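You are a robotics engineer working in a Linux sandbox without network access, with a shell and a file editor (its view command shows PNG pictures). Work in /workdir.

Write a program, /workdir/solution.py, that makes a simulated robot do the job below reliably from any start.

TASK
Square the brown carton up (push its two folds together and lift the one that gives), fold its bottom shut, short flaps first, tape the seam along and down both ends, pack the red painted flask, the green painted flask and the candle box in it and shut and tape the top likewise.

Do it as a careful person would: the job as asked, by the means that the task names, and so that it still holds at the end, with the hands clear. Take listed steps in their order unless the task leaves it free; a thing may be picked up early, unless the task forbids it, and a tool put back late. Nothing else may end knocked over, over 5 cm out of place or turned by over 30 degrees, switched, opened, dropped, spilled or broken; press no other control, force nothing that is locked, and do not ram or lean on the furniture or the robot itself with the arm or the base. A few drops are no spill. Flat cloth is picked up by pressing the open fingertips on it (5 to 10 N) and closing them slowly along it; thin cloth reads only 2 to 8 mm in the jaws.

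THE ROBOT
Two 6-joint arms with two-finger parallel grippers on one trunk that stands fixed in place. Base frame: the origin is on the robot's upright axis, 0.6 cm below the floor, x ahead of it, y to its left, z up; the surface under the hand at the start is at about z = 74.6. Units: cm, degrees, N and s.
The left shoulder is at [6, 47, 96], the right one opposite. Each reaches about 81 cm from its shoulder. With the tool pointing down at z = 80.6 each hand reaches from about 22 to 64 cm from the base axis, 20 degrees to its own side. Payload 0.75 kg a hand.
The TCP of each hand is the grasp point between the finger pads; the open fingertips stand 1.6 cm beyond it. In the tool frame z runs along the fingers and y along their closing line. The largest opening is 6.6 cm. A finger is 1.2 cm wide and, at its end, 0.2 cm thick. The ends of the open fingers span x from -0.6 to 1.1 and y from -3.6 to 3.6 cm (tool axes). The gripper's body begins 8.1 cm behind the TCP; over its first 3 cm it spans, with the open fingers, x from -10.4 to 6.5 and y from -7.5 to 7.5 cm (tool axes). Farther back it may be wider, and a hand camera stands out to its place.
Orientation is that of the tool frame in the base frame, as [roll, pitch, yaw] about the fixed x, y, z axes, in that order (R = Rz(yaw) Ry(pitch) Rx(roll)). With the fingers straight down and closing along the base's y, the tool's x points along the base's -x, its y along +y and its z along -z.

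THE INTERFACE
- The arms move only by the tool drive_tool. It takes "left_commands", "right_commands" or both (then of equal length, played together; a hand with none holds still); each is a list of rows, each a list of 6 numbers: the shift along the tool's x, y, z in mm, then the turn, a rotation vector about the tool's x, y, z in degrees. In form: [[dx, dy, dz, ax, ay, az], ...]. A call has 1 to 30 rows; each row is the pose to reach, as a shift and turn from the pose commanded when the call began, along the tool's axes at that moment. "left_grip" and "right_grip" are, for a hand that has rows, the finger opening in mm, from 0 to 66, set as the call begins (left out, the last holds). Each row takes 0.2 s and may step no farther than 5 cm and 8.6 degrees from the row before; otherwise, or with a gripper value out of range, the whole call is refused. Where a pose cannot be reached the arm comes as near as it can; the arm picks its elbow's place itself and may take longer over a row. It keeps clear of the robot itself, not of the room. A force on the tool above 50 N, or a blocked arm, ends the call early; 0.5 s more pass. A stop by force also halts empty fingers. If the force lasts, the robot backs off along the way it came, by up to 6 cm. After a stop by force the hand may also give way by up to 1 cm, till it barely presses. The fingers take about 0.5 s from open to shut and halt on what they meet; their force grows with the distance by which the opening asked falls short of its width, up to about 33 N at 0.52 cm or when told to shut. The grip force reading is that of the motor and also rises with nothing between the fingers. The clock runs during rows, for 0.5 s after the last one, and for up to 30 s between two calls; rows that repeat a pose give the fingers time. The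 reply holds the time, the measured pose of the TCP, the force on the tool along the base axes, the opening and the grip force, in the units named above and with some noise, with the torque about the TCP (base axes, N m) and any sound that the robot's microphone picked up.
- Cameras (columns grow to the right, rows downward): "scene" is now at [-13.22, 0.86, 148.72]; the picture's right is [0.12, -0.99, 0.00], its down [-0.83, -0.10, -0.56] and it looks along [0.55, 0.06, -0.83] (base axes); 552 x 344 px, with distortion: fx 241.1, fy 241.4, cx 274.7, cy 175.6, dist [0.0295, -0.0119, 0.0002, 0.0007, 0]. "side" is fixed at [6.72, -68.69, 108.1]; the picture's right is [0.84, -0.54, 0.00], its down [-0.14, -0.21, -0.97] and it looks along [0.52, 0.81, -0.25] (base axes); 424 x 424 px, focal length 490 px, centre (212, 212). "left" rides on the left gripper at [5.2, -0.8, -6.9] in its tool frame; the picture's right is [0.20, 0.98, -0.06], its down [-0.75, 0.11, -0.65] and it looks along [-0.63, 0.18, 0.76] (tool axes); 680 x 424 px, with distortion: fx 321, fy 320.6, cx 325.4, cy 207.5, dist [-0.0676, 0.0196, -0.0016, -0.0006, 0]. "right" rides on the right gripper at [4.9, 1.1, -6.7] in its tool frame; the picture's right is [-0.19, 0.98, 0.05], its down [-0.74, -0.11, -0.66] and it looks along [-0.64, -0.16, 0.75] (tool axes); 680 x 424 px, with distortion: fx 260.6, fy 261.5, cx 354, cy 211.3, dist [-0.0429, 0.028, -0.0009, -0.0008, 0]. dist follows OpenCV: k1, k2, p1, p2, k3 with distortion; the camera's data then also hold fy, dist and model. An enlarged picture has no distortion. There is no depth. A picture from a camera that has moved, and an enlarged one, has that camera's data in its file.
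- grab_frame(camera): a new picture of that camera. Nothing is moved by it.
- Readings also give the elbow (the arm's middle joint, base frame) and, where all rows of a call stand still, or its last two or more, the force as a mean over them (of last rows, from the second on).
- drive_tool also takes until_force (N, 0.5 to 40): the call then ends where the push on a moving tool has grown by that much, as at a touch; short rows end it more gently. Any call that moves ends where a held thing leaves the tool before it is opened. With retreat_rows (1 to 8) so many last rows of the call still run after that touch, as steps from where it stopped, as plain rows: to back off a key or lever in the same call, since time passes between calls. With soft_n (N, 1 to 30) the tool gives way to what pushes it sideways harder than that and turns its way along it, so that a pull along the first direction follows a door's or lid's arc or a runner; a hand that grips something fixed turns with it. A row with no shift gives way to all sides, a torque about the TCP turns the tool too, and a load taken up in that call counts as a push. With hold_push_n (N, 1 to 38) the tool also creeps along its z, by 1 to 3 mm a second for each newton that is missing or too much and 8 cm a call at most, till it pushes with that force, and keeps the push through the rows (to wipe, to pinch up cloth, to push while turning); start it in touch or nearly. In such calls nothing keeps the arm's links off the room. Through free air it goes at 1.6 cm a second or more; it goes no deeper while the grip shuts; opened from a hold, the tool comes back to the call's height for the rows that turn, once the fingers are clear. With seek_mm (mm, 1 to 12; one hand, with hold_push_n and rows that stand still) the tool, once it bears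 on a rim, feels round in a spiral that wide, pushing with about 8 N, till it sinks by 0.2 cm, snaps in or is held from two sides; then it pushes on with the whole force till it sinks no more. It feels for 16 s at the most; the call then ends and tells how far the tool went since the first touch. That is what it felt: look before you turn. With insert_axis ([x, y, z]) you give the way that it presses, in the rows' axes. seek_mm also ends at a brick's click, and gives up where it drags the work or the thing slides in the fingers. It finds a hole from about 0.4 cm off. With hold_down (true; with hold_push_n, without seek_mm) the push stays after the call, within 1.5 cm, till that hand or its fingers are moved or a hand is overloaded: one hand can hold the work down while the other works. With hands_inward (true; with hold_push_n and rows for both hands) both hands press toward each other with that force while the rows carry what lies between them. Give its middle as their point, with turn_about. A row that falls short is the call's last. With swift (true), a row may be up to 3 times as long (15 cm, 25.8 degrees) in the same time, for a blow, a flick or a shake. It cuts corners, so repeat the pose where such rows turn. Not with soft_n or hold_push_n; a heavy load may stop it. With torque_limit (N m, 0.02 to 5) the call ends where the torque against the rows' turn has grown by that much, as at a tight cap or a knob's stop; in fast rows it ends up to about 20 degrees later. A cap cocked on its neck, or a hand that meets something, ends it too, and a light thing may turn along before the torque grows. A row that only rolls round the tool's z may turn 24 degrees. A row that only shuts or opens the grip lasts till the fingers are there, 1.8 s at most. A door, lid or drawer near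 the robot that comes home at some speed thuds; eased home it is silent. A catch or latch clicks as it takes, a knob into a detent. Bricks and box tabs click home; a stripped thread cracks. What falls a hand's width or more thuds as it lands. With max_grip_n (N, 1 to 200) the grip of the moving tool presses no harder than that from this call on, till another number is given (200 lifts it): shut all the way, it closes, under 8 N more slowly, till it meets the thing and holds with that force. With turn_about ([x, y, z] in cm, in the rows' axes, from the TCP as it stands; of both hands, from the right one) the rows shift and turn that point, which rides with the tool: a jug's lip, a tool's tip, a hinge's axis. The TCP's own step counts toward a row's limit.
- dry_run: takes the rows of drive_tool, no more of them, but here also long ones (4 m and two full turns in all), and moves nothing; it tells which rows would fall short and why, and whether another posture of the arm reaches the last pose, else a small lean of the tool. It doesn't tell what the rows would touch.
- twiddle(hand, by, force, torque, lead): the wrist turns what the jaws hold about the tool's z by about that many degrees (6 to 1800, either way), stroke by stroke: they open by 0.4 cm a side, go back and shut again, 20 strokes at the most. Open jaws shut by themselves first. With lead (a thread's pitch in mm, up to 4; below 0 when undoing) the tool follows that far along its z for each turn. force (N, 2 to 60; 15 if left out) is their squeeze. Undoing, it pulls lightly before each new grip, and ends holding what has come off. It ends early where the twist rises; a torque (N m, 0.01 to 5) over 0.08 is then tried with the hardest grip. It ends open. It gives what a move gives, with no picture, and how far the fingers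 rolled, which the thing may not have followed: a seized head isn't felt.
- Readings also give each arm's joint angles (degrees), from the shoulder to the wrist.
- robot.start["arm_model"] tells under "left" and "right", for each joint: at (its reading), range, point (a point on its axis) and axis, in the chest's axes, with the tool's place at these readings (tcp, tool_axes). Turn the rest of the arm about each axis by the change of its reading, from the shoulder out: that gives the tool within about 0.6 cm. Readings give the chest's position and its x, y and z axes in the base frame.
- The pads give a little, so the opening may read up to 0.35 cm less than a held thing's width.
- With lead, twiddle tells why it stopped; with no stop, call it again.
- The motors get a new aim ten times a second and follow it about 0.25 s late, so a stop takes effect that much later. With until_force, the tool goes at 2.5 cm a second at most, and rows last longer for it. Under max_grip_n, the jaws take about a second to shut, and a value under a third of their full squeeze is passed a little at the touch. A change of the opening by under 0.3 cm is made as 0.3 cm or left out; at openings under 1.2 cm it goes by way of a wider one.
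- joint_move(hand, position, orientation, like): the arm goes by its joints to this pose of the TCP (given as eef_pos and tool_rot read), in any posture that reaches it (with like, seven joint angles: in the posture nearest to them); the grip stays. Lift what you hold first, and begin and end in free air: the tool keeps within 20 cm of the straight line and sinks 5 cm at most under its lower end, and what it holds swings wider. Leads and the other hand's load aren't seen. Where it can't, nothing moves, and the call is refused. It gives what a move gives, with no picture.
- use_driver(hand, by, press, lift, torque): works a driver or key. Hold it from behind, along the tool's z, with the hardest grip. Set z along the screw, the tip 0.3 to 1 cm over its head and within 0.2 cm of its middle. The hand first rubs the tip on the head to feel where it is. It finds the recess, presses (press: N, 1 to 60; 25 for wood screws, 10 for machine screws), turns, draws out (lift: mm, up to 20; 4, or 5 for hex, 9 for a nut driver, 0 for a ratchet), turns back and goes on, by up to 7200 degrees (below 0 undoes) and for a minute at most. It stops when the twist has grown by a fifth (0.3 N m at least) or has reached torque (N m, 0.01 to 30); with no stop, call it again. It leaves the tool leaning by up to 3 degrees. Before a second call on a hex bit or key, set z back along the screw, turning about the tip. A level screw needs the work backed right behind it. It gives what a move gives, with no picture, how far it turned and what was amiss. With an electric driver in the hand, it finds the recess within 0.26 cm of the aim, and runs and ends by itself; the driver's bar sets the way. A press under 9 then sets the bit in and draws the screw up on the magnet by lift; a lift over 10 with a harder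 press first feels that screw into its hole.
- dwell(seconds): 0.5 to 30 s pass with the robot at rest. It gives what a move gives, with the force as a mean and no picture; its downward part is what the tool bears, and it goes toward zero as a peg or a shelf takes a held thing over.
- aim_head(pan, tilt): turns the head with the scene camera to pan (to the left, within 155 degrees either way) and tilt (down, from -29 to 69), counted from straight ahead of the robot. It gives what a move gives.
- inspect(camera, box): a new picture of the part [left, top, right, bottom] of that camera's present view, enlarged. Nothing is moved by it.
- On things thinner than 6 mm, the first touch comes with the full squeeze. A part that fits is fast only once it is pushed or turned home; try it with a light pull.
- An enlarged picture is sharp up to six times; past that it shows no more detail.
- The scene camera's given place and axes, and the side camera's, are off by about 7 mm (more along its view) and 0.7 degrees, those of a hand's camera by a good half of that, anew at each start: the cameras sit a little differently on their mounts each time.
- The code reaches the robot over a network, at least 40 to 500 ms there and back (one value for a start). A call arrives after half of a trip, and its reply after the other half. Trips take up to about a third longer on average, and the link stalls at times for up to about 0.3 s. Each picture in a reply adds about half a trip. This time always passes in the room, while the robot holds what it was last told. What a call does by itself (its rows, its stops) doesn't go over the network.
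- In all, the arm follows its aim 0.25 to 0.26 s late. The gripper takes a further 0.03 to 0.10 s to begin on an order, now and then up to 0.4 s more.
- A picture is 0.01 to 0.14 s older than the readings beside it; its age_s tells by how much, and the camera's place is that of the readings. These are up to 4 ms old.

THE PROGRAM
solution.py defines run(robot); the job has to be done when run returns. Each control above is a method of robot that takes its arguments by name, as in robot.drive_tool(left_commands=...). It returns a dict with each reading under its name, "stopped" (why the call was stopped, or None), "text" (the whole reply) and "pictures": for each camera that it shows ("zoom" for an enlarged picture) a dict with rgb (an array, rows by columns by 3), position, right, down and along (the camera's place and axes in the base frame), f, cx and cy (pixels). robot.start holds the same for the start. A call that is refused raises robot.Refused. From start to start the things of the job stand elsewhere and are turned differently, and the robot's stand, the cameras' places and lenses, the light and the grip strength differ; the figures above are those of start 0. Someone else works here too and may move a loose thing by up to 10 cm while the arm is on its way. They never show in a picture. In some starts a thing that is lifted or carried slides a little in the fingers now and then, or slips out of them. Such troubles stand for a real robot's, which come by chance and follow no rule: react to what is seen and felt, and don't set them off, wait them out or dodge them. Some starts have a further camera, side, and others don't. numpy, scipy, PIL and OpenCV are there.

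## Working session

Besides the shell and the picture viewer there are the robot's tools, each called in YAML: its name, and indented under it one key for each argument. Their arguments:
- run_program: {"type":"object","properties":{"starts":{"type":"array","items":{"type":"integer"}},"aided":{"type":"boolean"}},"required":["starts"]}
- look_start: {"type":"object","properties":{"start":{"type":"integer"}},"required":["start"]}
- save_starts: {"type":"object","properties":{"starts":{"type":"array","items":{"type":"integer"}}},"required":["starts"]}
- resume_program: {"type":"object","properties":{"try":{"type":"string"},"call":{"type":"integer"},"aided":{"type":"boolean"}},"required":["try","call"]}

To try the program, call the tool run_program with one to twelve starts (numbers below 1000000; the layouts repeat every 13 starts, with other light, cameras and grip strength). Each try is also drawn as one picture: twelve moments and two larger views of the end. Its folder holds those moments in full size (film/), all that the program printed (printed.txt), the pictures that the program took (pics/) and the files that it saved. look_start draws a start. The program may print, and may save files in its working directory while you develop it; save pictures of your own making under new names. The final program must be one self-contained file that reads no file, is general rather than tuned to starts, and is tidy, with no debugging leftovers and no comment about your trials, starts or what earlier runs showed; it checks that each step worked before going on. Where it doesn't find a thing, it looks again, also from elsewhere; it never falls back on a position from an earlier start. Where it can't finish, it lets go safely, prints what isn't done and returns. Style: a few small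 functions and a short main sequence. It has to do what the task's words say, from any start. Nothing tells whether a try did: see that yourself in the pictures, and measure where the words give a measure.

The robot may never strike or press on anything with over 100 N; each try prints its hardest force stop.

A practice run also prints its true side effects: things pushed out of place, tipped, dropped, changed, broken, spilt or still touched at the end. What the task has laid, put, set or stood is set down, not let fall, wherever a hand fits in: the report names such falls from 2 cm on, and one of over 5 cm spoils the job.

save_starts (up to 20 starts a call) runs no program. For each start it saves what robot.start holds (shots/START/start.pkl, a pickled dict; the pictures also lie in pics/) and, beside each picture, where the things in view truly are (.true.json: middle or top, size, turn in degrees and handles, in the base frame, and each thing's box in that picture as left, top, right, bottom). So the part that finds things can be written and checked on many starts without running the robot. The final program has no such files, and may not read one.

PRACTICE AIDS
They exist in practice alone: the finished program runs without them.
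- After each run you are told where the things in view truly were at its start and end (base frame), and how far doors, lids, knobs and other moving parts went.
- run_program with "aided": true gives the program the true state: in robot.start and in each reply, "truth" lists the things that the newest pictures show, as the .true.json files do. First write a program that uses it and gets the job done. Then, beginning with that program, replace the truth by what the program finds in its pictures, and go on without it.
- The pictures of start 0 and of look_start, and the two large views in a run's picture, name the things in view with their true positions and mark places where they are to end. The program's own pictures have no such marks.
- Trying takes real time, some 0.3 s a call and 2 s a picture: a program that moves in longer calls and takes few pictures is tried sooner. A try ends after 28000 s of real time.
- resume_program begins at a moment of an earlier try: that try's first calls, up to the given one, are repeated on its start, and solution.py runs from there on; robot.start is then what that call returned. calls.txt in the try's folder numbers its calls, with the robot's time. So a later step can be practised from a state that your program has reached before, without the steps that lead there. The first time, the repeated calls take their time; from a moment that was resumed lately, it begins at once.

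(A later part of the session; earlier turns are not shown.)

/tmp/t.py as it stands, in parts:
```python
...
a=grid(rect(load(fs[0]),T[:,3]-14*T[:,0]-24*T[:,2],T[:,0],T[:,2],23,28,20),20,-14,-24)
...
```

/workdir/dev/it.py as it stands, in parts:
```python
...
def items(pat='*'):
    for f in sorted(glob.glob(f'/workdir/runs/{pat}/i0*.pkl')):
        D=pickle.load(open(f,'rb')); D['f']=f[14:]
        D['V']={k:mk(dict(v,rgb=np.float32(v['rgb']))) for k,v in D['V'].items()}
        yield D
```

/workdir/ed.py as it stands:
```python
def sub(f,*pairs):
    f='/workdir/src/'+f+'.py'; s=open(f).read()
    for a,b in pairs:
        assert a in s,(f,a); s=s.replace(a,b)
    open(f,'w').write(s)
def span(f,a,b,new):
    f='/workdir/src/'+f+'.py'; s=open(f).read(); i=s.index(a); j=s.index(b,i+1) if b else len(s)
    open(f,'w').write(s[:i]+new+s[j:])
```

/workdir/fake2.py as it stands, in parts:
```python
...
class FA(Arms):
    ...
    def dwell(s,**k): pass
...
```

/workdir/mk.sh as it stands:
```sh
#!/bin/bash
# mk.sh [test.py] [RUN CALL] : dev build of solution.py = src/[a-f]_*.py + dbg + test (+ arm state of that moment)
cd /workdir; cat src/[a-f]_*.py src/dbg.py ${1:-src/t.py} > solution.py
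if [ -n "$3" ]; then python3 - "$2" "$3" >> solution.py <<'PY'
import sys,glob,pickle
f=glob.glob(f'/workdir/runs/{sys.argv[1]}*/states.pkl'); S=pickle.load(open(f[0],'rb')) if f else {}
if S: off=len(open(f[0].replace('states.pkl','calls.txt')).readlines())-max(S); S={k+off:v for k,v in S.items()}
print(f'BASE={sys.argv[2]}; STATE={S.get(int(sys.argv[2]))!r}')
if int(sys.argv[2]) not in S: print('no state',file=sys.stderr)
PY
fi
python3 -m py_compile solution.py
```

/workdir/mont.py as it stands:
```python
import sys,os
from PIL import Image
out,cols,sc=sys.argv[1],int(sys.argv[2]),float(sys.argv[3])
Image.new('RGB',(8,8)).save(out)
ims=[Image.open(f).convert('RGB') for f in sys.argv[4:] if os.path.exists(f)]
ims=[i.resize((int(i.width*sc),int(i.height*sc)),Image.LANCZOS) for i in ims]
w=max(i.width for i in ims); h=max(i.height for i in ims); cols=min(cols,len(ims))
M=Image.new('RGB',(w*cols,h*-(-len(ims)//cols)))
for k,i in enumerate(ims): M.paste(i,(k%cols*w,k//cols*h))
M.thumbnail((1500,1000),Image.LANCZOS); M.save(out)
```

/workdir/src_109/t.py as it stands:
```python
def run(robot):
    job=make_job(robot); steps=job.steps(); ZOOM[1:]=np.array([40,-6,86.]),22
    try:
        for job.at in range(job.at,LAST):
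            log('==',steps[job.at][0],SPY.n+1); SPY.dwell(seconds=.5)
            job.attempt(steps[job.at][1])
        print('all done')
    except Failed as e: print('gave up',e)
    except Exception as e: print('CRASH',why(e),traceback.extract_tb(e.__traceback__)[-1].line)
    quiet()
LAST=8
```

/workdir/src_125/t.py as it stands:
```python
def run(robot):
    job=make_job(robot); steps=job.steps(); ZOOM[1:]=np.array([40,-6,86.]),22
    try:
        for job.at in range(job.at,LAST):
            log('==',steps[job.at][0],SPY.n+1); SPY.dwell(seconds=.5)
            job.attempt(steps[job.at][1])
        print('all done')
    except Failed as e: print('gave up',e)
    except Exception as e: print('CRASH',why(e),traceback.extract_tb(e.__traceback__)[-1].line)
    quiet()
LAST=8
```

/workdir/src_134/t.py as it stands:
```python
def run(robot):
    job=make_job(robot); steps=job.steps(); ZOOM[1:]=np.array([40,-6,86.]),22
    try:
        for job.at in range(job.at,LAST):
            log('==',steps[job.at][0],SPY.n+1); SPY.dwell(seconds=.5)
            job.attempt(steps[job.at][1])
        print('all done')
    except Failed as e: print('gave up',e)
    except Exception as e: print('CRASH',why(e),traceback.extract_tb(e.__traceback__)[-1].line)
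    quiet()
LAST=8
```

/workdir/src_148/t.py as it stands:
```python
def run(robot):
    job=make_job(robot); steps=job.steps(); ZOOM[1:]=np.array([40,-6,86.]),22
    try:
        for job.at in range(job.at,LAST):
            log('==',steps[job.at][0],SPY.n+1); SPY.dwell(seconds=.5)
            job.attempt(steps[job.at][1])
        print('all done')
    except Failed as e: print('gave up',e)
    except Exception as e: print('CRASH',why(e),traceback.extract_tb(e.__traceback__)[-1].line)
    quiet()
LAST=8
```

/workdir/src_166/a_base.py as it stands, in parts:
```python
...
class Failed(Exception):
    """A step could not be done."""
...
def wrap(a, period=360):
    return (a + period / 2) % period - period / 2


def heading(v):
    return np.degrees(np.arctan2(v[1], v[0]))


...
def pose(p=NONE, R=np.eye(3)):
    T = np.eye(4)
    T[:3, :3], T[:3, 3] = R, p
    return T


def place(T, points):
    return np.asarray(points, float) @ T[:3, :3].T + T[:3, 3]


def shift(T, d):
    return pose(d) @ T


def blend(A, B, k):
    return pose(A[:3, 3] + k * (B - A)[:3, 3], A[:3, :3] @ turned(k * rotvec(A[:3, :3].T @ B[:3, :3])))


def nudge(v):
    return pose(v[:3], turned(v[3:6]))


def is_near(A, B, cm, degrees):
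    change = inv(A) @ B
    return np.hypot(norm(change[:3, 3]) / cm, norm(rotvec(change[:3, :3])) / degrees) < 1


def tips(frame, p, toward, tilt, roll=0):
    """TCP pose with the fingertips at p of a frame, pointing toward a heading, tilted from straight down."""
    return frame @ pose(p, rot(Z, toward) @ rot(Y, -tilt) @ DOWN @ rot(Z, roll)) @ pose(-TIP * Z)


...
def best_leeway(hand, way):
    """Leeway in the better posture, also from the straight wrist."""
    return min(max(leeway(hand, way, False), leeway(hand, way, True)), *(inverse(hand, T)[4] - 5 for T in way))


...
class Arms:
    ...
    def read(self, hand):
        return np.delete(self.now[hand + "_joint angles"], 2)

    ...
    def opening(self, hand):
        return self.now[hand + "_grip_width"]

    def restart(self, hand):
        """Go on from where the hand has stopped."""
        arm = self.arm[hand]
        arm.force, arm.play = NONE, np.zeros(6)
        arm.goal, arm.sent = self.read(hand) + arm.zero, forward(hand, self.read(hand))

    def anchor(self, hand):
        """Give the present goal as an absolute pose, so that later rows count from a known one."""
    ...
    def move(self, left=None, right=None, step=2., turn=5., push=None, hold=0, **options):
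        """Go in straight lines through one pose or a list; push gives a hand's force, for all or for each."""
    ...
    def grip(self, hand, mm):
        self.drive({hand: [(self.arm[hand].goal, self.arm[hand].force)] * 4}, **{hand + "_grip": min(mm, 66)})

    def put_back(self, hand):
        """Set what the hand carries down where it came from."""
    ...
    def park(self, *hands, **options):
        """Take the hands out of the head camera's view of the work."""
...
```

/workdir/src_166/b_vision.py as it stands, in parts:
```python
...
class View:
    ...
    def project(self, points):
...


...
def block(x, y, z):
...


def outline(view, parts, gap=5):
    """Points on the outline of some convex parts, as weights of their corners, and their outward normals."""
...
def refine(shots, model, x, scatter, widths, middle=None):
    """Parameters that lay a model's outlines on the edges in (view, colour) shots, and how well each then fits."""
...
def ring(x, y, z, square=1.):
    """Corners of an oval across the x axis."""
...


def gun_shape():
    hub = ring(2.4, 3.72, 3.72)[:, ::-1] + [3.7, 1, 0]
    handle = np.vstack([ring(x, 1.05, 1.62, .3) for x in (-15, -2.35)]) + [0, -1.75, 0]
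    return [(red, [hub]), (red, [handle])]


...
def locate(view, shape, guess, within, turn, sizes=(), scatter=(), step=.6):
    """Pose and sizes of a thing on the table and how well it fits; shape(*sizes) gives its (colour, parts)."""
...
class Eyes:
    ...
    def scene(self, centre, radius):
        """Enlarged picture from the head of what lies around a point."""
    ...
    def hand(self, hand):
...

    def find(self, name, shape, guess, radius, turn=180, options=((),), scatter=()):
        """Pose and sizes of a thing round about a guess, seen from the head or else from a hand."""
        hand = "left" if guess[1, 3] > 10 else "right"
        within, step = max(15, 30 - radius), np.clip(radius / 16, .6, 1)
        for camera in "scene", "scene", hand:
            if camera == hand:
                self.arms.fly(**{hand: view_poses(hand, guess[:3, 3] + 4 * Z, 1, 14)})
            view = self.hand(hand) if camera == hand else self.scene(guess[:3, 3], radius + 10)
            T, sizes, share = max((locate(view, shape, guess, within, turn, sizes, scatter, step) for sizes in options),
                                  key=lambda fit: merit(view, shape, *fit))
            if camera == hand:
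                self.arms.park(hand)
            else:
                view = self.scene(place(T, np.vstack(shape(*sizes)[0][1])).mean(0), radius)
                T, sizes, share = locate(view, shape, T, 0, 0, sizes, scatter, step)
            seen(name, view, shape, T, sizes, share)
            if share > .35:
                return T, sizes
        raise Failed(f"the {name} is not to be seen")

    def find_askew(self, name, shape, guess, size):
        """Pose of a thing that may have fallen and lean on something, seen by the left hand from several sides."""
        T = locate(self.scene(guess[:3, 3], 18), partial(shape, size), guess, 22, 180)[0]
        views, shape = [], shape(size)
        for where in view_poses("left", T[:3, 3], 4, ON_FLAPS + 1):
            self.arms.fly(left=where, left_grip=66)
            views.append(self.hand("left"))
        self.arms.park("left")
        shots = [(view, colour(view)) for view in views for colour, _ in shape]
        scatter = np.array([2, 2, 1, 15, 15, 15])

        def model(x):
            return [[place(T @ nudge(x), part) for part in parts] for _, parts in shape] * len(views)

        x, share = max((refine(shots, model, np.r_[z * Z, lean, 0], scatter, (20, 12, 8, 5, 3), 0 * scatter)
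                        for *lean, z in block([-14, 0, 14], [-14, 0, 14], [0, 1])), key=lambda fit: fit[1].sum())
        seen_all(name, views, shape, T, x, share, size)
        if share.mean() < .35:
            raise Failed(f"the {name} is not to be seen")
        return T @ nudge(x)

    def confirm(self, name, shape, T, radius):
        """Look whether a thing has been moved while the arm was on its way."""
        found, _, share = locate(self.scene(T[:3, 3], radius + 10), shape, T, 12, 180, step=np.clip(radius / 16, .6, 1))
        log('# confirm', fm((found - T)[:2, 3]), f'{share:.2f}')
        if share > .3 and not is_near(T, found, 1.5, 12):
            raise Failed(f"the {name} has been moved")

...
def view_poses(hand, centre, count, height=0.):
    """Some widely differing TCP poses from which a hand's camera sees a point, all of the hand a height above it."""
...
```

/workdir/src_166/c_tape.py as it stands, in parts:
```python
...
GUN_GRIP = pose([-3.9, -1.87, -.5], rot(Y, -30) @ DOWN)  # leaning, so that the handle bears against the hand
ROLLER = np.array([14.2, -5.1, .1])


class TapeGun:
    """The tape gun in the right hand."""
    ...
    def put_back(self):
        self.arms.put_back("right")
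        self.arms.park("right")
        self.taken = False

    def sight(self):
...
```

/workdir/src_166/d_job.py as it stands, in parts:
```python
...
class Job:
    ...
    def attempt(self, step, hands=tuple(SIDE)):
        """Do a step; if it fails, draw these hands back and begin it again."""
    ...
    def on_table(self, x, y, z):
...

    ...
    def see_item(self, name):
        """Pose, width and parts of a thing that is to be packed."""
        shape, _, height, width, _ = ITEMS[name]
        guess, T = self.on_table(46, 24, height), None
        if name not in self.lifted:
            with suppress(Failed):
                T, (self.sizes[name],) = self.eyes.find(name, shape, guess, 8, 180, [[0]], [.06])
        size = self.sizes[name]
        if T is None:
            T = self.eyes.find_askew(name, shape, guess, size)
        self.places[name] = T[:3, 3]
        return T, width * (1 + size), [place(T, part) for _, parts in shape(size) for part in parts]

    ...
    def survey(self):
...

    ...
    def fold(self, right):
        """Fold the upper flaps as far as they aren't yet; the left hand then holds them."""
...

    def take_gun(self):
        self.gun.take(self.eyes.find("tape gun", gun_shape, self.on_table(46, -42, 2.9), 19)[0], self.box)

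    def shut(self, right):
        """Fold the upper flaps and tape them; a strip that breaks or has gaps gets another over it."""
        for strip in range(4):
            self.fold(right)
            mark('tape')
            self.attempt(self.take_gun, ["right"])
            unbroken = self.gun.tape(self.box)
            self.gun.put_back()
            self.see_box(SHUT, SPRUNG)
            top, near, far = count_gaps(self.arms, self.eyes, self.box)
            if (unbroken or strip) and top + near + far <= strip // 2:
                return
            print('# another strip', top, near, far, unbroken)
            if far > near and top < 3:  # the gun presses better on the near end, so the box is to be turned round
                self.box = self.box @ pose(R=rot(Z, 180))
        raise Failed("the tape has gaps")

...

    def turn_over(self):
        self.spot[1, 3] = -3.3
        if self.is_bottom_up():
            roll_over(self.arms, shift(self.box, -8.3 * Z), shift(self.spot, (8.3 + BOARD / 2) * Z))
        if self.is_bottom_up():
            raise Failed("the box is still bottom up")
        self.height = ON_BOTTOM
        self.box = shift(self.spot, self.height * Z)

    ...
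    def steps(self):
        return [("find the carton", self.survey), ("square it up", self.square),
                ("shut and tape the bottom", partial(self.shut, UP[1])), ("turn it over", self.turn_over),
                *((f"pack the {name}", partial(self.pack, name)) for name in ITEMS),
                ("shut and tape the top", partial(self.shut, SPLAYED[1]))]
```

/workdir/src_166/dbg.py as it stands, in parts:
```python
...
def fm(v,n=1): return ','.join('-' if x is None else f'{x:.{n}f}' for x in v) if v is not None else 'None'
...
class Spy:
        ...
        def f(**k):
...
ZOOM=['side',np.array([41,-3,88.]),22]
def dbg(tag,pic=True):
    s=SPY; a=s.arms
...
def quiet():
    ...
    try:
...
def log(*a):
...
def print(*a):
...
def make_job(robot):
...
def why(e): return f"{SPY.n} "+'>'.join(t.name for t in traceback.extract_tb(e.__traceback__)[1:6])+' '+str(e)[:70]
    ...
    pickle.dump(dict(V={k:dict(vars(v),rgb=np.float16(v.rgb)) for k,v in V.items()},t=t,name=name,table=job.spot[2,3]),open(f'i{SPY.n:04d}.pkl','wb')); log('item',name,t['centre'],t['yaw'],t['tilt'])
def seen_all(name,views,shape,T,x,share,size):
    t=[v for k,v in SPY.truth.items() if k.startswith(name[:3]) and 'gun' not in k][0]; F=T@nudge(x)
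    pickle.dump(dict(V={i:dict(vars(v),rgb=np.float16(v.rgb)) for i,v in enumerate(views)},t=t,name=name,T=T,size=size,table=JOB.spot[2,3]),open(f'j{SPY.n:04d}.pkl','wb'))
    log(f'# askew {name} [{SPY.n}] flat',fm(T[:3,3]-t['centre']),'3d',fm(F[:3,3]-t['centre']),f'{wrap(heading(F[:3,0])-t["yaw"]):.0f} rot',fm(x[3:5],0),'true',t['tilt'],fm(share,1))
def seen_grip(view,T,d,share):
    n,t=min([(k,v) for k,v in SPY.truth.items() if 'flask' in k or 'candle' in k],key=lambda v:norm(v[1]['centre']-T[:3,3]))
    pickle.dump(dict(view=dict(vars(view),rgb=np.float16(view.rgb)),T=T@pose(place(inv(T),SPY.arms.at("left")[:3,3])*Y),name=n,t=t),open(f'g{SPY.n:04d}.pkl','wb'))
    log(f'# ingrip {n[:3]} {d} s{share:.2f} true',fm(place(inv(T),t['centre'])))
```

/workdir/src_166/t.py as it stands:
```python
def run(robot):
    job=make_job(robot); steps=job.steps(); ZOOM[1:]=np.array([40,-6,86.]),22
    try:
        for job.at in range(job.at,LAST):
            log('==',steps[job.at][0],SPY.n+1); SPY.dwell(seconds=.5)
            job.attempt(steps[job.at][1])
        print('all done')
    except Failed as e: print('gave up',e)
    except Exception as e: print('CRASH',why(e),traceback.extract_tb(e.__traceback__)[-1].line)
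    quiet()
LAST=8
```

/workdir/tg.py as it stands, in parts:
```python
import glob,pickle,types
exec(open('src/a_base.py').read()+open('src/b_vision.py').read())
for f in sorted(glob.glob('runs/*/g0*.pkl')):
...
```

resume_program:
  try: "166_start167"
  call: 226
  aided: true

```text
start 167: the program ran to its end; ended at 577 s after 3 calls; force stops 0; side effects: none; picture: runs/167_start167/film.png
truly, at the start (base frame, cm): red painted flask middle [42.8, 31.7, 76.0], turned 88.0 degrees; brown carton inside top [36.4, -4.2, 81.7], turned -57.0 degrees; green painted flask middle [34.8, 27.9, 76.0], turned 94.0 degrees; candle box middle [49.9, 33.0, 76.0], turned 89.0 degrees; brown carton left bottom flap middle [31.7, -4.3, 74.7], turned to 0.0 degrees (shut 90.0, open 0.0); brown carton left wall middle [38.4, 0.0, 74.7], turned to 2.0 degrees (shut 90.0, open 0.0); brown carton front bottom flap middle [32.7, -6.6, 74.1], turned to 0.0 degrees (shut 90.0, open 0.0); brown carton left top flap middle [45.1, 4.3, 74.7], turned to 0.0 degrees (shut 90.0, open 0.0); brown carton front top flap middle [46.8, 2.4, 74.1], turned to 0.0 degrees (shut 90.0, open 0.0); order tray middle [42.7, 29.9, 74.7], turned -87.0 degrees; brown carton back bottom flap middle [40.8, -19.2, 75.0], turned to 0.0 degrees (shut 90.0, open 0.0); brown carton back wall middle [47.8, -14.7, 75.0], turned to 178.0 degrees (shut 90.0, open 0.0); brown carton right bottom flap middle [42.4, -21.2, 74.3], turned to -0.0 degrees (shut 90.0, open 0.0); brown carton back top flap middle [54.9, -10.2, 75.0], turned to 0.0 degrees (shut 90.0, open 0.0); brown carton right top flap middle [55.9, -12.6, 74.3], turned to -0.0 degrees (shut 90.0, open 0.0); checked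 cloth middle [56.2, 57.1, 75.9], its own corners [[62.9, 57.8, 77.0], [62.9, 50.2, 74.0], [63.2, 52.2, 76.8], [50.5, 67.2, 74.0]], 22% lying open
truly, at the end (base frame, cm): red painted flask middle [42.8, 31.7, 76.0], turned 88.0 degrees; brown carton inside top [39.8, -4.7, 90.0], turned 142.0 degrees; green painted flask middle [34.8, 27.9, 76.0], turned 94.0 degrees; candle box middle [49.9, 33.0, 76.0], turned 89.0 degrees; brown carton back bottom flap middle [36.9, -8.4, 93.0], turned to 51.6 degrees (shut 90.0, open 0.0); order tray middle [42.7, 29.9, 74.7], turned -87.0 degrees; brown carton back wall middle [35.1, -10.8, 86.0], turned to 90.1 degrees (shut 90.0, open 0.0); brown carton left bottom flap middle [44.8, -8.6, 90.4], turned to 87.1 degrees (shut 90.0, open 0.0); brown carton left wall middle [47.8, -10.9, 86.0], turned to 89.9 degrees (shut 90.0, open 0.0); brown carton back top flap middle [35.1, -10.8, 77.7], turned to 0.2 degrees (shut 90.0, open 0.0); brown carton right bottom flap middle [34.7, -0.8, 90.4], turned to 87.1 degrees (shut 90.0, open 0.0); brown carton front bottom flap middle [42.6, -1.0, 93.0], turned to 51.6 degrees (shut 90.0, open 0.0); brown carton right wall middle [31.7, 1.5, 86.0], turned to 89.9 degrees (shut 90.0, open 0.0); checked cloth middle [56.2, 57.1, 75.9], its own corners [[62.9, 57.8, 77.0], [62.9, 50.2, 74.0], [63.2, 52.2, 76.8], [50.5, 67.2, 74.0]], 22% lying open
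truly, parts that move: brown carton left bottom flap turns from 90 (shut) to 0 (open) degrees: 0 at the start, 0 to 92.8 on the way, 87.1 at the end; brown carton left wall turns from 90 (shut) to 0 (open) degrees: 2 at the start, 2 to 135 on the way, 89.9 at the end; brown carton front bottom flap turns from 90 (shut) to 0 (open) degrees: 0 at the start, 0 to 90.4 on the way, 51.6 at the end; brown carton left top flap turns from 90 (shut) to 0 (open) degrees: 0 at the start, 0 to 0.9 on the way, 0.9 at the end; brown carton front top flap turns from 90 (shut) to 0 (open) degrees: 0 at the start, -2.8 to 3.4 on the way, 0.5 at the end; brown carton back bottom flap turns from 90 (shut) to 0 (open) degrees: 0 at the start, -9.5 to 90.3 on the way, 51.6 at the end; brown carton back wall turns from 90 (shut) to 0 (open) degrees: 178 at the start, 45 to 178 on the way, 90.1 at the end; brown carton right bottom flap turns from 90 (shut) to 0 (open) degrees: -0 at the start, -0.1 to 96.6 on the way, 87.1 at the end
```

```bash
cd /workdir && python3 mont.py /tmp/a.png 2 1.1 runs/167*/z1.png runs/166_start167/pics/296_right.png runs/166_start168/pics/266_right.png runs/166_start168/pics/191_zoom.png
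```

```text
(no output)
```

View /tmp/a.png

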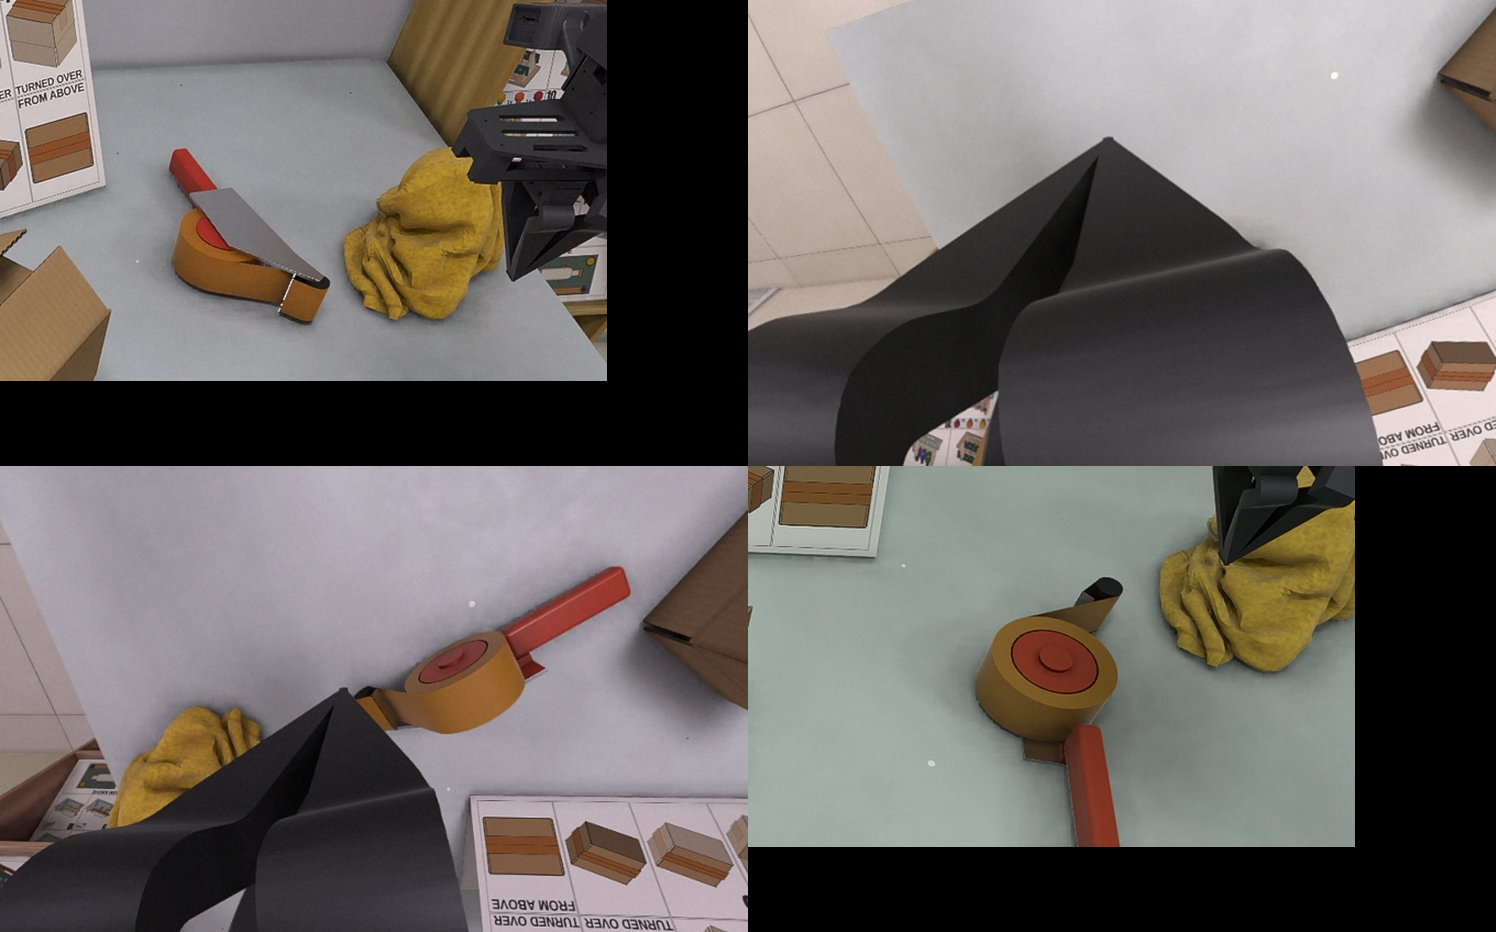

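```bash
cd /workdir && python3 - <<'E'
exec(open('ed.py').read())
sub('b_vision',('''def gun_shape():
    hub = ring(2.4, 3.72, 3.72)[:, ::-1] + [3.7, 1, 0]
    handle = np.vstack([ring(x, 1.05, 1.62, .3) for x in (-15, -2.35)]) + [0, -1.75, 0]
    return [(red, [hub]), (red, [handle])]
''','''def gun_shape(fallen=False):
    hub, *roll = (ring(z, r, r)[:, ::-1] + [3.7, 1, 0] for z, r in ((2.4, 3.72), (2.4, 5.7), (-2.4, 5.7)))
    handle = np.vstack([ring(x, 1.05, 1.62, .3) for x in (-15, -2.35)]) + [0, -1.75, 0]
    return [(brown, [np.vstack(roll), handle]) if fallen else (red, [hub]), (red, [handle])]
'''),
('''self.arms.fly(**{hand: view_poses(hand, guess[:3, 3] + 4 * Z, 1, 14)})''','''self.arms.fly(**{hand: view_poses(hand, guess[:3, 3] + 4 * Z, 1, 14), hand + "_grip": 66})'''))
span('b_vision','    def find_askew(','    def confirm(','''    def find_askew(self, name, hand, shape, guesses, radius):
        """Pose of a thing that may have fallen, seen by a hand from several sides; guesses are ways it may lie."""
        above, views = self.scene(guesses[0][:3, 3], radius), []
        starts, _, shares = zip(*(locate(above, shape, T, radius + 4, 180, step=radius / 30) for T in guesses))
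        for where in view_poses(hand, starts[np.argmax(shares)][:3, 3], 4, ON_FLAPS + 1):
            self.arms.fly(**{hand: where, hand + "_grip": 66})
            views.append(self.hand(hand))
        self.arms.park(hand)
        shots, shape = [(view, colour(view)) for view in views for colour, _ in shape()], shape()
        scatter, widths = np.array([2, 2, 1, 15, 15, 15]), (20, 12, 8, 5, 3)

        def model(T, x):
            return [[place(T @ nudge(x), part) for part in parts] for _, parts in shape] * len(views)

        fits = [(T, *refine(shots, partial(model, T), np.r_[z * Z, lean, 0], scatter, widths, 0 * scatter))
                for T in starts for *lean, z in block([-14, 0, 14], [-14, 0, 14], [0, 1])]
        T, x, share = max(fits, key=lambda fit: fit[2].sum())
        seen_all(name, above, views, shape, T, x, share, fits, shares)
        if share.mean() < .35:
            raise Failed(f"the {name} is not to be seen")
        return T @ nudge(x)

''')
span('dbg','def seen_all(','def seen_grip(','''def seen_all(name,above,views,shape,T,x,share,fits,shares):
    F=T@nudge(x); t=[v for k,v in SPY.truth.items() if (name in k or k.startswith(name[:3]) and 'gun' not in k)]
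    ims=[]
    for view in [above]+views:
        im=np.uint8(np.clip(view.rgb[...,::-1]*190,0,255)).copy()
        for c,parts in shape:
            parts=[place(F,p) for p in parts]; w,n=outline(view,parts,4)
            for p in view.project(w@np.vstack(parts)): cv2.circle(im,tuple(np.int32(16*p.clip(-999,9999))),12,(255,255,0),-1,cv2.LINE_AA,4)
        ims.append(cv2.resize(im,(400,250),interpolation=cv2.INTER_AREA))
    cv2.imwrite(f'd{SPY.n:04d}a.jpg',np.hstack(ims))
    log(f'# askew {name} [{SPY.n}]',fm(F[:3,3]),f'h{heading(F[:3,0]):.0f} pitch {np.degrees(np.arcsin(F[2,0])):.0f} roll {heading(F[2,2:0:-1]):.0f} true',t and fm(t[0]['centre']),'above',fm(shares,2),'fits',fm(np.reshape([f[2].mean() for f in fits],(len(shares),-1)).max(1),2))
''')
sub('c_tape',('''ROLLER = np.array([14.2, -5.1, .1])
''','''ROLLER = np.array([14.2, -5.1, .1])
GUN_RESTS = [pose(height * Z, rot(Y, -pitch) @ rot(X, roll))  # on its proper side, on either edge and upside down
             for roll, pitch, height in ((0, 0, 2.9), (90, 7, 4.6), (-90, 23, 5.2), (180, 4, 2.6))]
'''),
('''        self.arms.put_back("right")
        self.arms.park("right")
        self.taken = False
''','''        if self.arm.load:
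            self.arms.put_back("right")
            self.taken = False
        self.arms.park("right")

    def fetch(self, gun):
        """Drag the fallen gun to its place by its handle, and tip it a quarter turn toward its proper side."""
        arms, roll = self.arms, wrap(90 * round(heading(gun[2, 2:0:-1]) / 90))
        tipped, up = {0: (0, 0), 90: (35, 3), -90: (-35, 3), -180: (-95, 4.3)}[roll]
        home = shift(self.home @ pose(R=rot(X, roll)), (gun - self.home)[2, 3] * Z)
        way = [gun, *(shift(blend(gun, home, k), Z) for k in np.linspace(0, 1, 9))]
        way += [self.home @ pose(up * Z, rot(X, a)) for a in np.linspace(roll, tipped, 4)[1:]]
        handle = pose([-7, -1.75, 0], rot(X, -roll))
        grips = [tips(handle, -1.3 * Z, 0, lean, turn) for lean in range(-50, 51, 10) for turn in (0, 180)]
        way = max(([T @ grip for T in way] for grip in grips), key=lambda way: best_leeway("right", way))
        log('# fetch', roll, [round(best_leeway("right", [T @ inv(way[0]) @ gun @ g if 0 else T @ inv(inv(gun) @ way[0]) @ g for T in way])) for g in grips])
        arms.fly(right=[shift(way[0], 18 * Z)] + way, right_grip=66)
        arms.move(right=[way[0] @ pose(-5 * Z), way[0]], step=1.)
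        arms.grip("right", 0)
        dbg(f'fetch {arms.opening("right")}')
        if not 1.7 < arms.opening("right") < 3.8:
            raise Failed("the fingers missed the tape gun's handle")
        arms.move(right=way[1:], step=.8, turn=3., push={"right": 3 * Z})
        dbg('tipped')
        arms.move(right=way[-1])
        arms.grip("right", 66)
        dbg('let go')
        arms.move(right=[way[-1] @ pose(-6 * Z), shift(way[-1] @ pose(-6 * Z), 12 * Z)], step=1.)
        arms.park("right")
'''))
sub('d_job',('self.eyes.find_askew(name, shape, guess, size)','self.eyes.find_askew(name, "left", partial(shape, size), [guess], 18)'),
('''    def take_gun(self):''','''    def fetch_gun(self):
        """If the tape gun has fallen, bring it back to its place."""
        rests = [self.on_table(52, -32, 0) @ T for T in GUN_RESTS]
        for _ in range(6):
            if not self.gun.taken:
                return
            gun = self.eyes.find_askew("tape gun", "right", partial(gun_shape, True), rests, 30)
            self.gun.taken = not is_near(self.gun.home, gun, 4, 22)
            if self.gun.taken:
                self.gun.fetch(gun)
        raise Failed("the tape gun does not stay on its proper side")

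    def take_gun(self):'''),
('''        for strip in range(4):
            self.fold(right)''','''        for strip in range(4):
            self.fetch_gun()
            self.fold(right)'''),
('''            self.gun.put_back()
''','''            self.attempt(self.gun.put_back, ["right"])
'''),
('''    def turn_over(self):
''','''    def turn_over(self):
        self.fetch_gun()
'''),
('''partial(self.shut, SPLAYED[1]))]''','''partial(self.shut, SPLAYED[1])), ("put the tape gun back", self.fetch_gun)]'''))
E
cat > src/t1.py <<'E'
def run(robot):
    job=make_job(robot); job.survey()
    job.gun.home=job.eyes.find("tape gun", gun_shape, job.on_table(46, -42, 2.9), 19)[0]; job.gun.taken=True
    SPY.dwell(seconds=.5); print('state',SPY.n); quiet()
E
cat > src/t6.py <<'E'
def run(robot):
    job=make_job(robot); ZOOM[:]='scene',np.array([52,-34,80.]),24
    for h in SIDE: job.arms.restart(h); job.arms.anchor(h)
    try: job.attempt(job.fetch_gun); print('home')
    except Failed as e: print('gave up',why(e))
    except Exception as e: print('CRASH',why(e),traceback.extract_tb(e.__traceback__)[-1].line)
    quiet()
MAXFAIL=1
E
./mk.sh src/t1.py
```

```text
(no output)
```

run_program:
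  starts: [167,168]
  aided: true

```text
start 167: the program ran to its end; ended at 167 s after 62 calls; force stops 0; side effects: none; picture: runs/168_start167/film.png
truly, at the start (base frame, cm): red painted flask middle [42.8, 31.7, 76.0], turned 88.0 degrees; brown carton inside top [36.4, -4.2, 81.7], turned -57.0 degrees; green painted flask middle [34.8, 27.9, 76.0], turned 94.0 degrees; candle box middle [49.9, 33.0, 76.0], turned 89.0 degrees; brown carton left bottom flap middle [31.7, -4.3, 74.7], turned to 0.0 degrees (shut 90.0, open 0.0); brown carton left wall middle [38.4, 0.0, 74.7], turned to 2.0 degrees (shut 90.0, open 0.0); brown carton front bottom flap middle [32.7, -6.6, 74.1], turned to 0.0 degrees (shut 90.0, open 0.0); brown carton left top flap middle [45.1, 4.3, 74.7], turned to 0.0 degrees (shut 90.0, open 0.0); brown carton front top flap middle [46.8, 2.4, 74.1], turned to 0.0 degrees (shut 90.0, open 0.0); order tray middle [42.7, 29.9, 74.7], turned -87.0 degrees; brown carton back bottom flap middle [40.8, -19.2, 75.0], turned to 0.0 degrees (shut 90.0, open 0.0); brown carton back wall middle [47.8, -14.7, 75.0], turned to 178.0 degrees (shut 90.0, open 0.0); brown carton right bottom flap middle [42.4, -21.2, 74.3], turned to -0.0 degrees (shut 90.0, open 0.0); brown carton back top flap middle [54.9, -10.2, 75.0], turned to 0.0 degrees (shut 90.0, open 0.0); brown carton right top flap middle [55.9, -12.6, 74.3], turned to -0.0 degrees (shut 90.0, open 0.0); checked cloth middle [56.2, 57.1, 75.9], its own corners [[62.9, 57.8, 77.0], [62.9, 50.2, 74.0], [63.2, 52.2, 76.8], [50.5, 67.2, 74.0]], 22% lying open
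truly, at the end (base frame, cm): red painted flask middle [42.8, 31.7, 76.0], turned 88.0 degrees; brown carton inside top [36.4, -4.2, 81.7], turned -57.0 degrees; green painted flask middle [34.8, 27.9, 76.0], turned 94.0 degrees; candle box middle [49.9, 33.0, 76.0], turned 89.0 degrees; order tray middle [42.7, 29.9, 74.7], turned -87.0 degrees; checked cloth middle [56.2, 57.1, 75.9], its own corners [[62.9, 57.8, 77.0], [62.9, 50.2, 74.0], [63.2, 52.2, 76.8], [50.5, 67.2, 74.0]], 22% lying open
truly, parts that move: brown carton left bottom flap turns from 90 (shut) to 0 (open) degrees: 0 at the start, 0 to 0 on the way, 0 at the end; brown carton left wall turns from 90 (shut) to 0 (open) degrees: 2 at the start, 2 to 2 on the way, 2 at the end; brown carton front bottom flap turns from 90 (shut) to 0 (open) degrees: 0 at the start, 0 to 0 on the way, 0 at the end; brown carton left top flap turns from 90 (shut) to 0 (open) degrees: 0 at the start, 0 to 0 on the way, 0 at the end; brown carton front top flap turns from 90 (shut) to 0 (open) degrees: 0 at the start, 0 to 0 on the way, 0 at the end; brown carton back bottom flap turns from 90 (shut) to 0 (open) degrees: 0 at the start, 0 to 0 on the way, 0 at the end; brown carton back wall turns from 90 (shut) to 0 (open) degrees: 178 at the start, 178 to 178 on the way, 178 at the end; brown carton right bottom flap turns from 90 (shut) to 0 (open) degrees: -0 at the start, -0 to -0 on the way, -0 at the end
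state 59

start 168: the program ran to its end; ended at 152 s after 62 calls; force stops 0; side effects: none; picture: runs/168_start168/film.png
truly, at the start (base frame, cm): brown carton middle [44.7, -6.1, 73.2], turned -109.0 degrees; red painted flask middle [39.6, 21.5, 75.0], turned 97.0 degrees; brown carton inside top [41.0, -4.8, 80.8], turned -109.0 degrees; green painted flask middle [48.5, 21.8, 75.0], turned -93.0 degrees; candle box middle [56.3, 21.0, 74.9], turned 81.0 degrees; brown carton back wall middle [39.7, -20.2, 74.1], turned to 178.0 degrees (shut 90.0, open 0.0); brown carton back bottom flap middle [31.8, -17.4, 74.1], turned to 0.0 degrees (shut 90.0, open 0.0); brown carton left wall middle [45.6, -3.7, 73.8], turned to 2.0 degrees (shut 90.0, open 0.0); brown carton front bottom flap middle [36.8, -3.3, 73.2], turned to 0.0 degrees (shut 90.0, open 0.0); brown carton left bottom flap middle [38.0, -1.1, 73.8], turned to 0.0 degrees (shut 90.0, open 0.0); brown carton back top flap middle [47.7, -23.0, 74.1], turned to 0.0 degrees (shut 90.0, open 0.0); brown carton front top flap middle [52.6, -8.9, 73.2], turned to 0.0 degrees (shut 90.0, open 0.0); brown carton left top flap middle [53.1, -6.4, 73.8], turned to 0.0 degrees (shut 90.0, open 0.0); order tray middle [47.0, 22.2, 73.8], turned -90.0 degrees; red tape gun middle [44.5, -45.8, 75.9], turned -10.0 degrees; leaflet middle [76.8, -13.4, 86.3], turned -92.0 degrees
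truly, at the end (base frame, cm): red painted flask middle [39.6, 21.5, 75.0], turned 97.0 degrees; brown carton inside top [41.0, -4.8, 80.8], turned -109.0 degrees; green painted flask middle [48.5, 21.8, 75.0], turned -93.0 degrees; candle box middle [56.3, 21.0, 74.9], turned 81.0 degrees; order tray middle [47.0, 22.2, 73.8], turned -90.0 degrees
truly, parts that move: brown carton back wall turns from 90 (shut) to 0 (open) degrees: 178 at the start, 178 to 178 on the way, 178 at the end; brown carton back bottom flap turns from 90 (shut) to 0 (open) degrees: 0 at the start, 0 to 0 on the way, 0 at the end; brown carton left wall turns from 90 (shut) to 0 (open) degrees: 2 at the start, 2 to 2 on the way, 2 at the end; brown carton front bottom flap turns from 90 (shut) to 0 (open) degrees: 0 at the start, 0 to 0 on the way, 0 at the end; brown carton left bottom flap turns from 90 (shut) to 0 (open) degrees: 0 at the start, 0 to 0 on the way, 0 at the end; brown carton back top flap turns from 90 (shut) to 0 (open) degrees: 0 at the start, 0 to 0 on the way, 0 at the end; brown carton front top flap turns from 90 (shut) to 0 (open) degrees: 0 at the start, 0 to 0 on the way, 0 at the end; brown carton left top flap turns from 90 (shut) to 0 (open) degrees: 0 at the start, 0 to 0 on the way, 0 at the end
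state 59
```

```bash
cd /workdir && ls && cat src/t6.py && cat mk.sh && wc -l src/*.py
```

```text
__pycache__
ba.pkl
dev
ed.py
fake.py
fake2.py
last.sh
layouts.pkl
lg.sh
mk.sh
mont.py
pics
pk.sh
pm.py
rg.sh
runs
shots
show_truth.py
sol_095.py
sol_109.py
sol_125.py
sol_134.py
sol_148.py
sol_166.py
solution.py
src
src_089
src_093
src_096
src_107
src_109
src_125
src_134
src_148
src_166
st.py
start0
stub_truth.py
stub_truth2.py
tg.py
tidy.py
v.py
def run(robot):
    job=make_job(robot); ZOOM[:]='scene',np.array([52,-34,80.]),24
    for h in SIDE: job.arms.restart(h); job.arms.anchor(h)
    try: job.attempt(job.fetch_gun); print('home')
    except Failed as e: print('gave up',why(e))
    except Exception as e: print('CRASH',why(e),traceback.extract_tb(e.__traceback__)[-1].line)
    quiet()
MAXFAIL=1
#!/bin/bash
# mk.sh [test.py] [RUN CALL] : dev build of solution.py = src/[a-f]_*.py + dbg + test (+ arm state of that moment)
cd /workdir; cat src/[a-f]_*.py src/dbg.py ${1:-src/t.py} > solution.py
if [ -n "$3" ]; then python3 - "$2" "$3" >> solution.py <<'PY'
import sys,glob,pickle
f=glob.glob(f'/workdir/runs/{sys.argv[1]}*/states.pkl'); S=pickle.load(open(f[0],'rb')) if f else {}
if S: off=len(open(f[0].replace('states.pkl','calls.txt')).readlines())-max(S); S={k+off:v for k,v in S.items()}
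print(f'BASE={sys.argv[2]}; STATE={S.get(int(sys.argv[2]))!r}')
if int(sys.argv[2]) not in S: print('no state',file=sys.stderr)
PY
fi
python3 -m py_compile solution.py
  346 src/a_base.py
  352 src/b_vision.py
  116 src/c_square.py
  351 src/c_steps.py
  186 src/c_tape.py
  234 src/d_job.py
  182 src/dbg.py
   11 src/t.py
    4 src/t1.py
   11 src/t2.py
   16 src/t3.py
   17 src/t4.py
   11 src/t5.py
    8 src/t6.py
   12 src/t7.py
   16 src/t8.py
   11 src/t9.py
   15 src/t_all.py
   12 src/t_reach.py
   12 src/t_scan.py
   16 src/z_run.py
 1939 total
```

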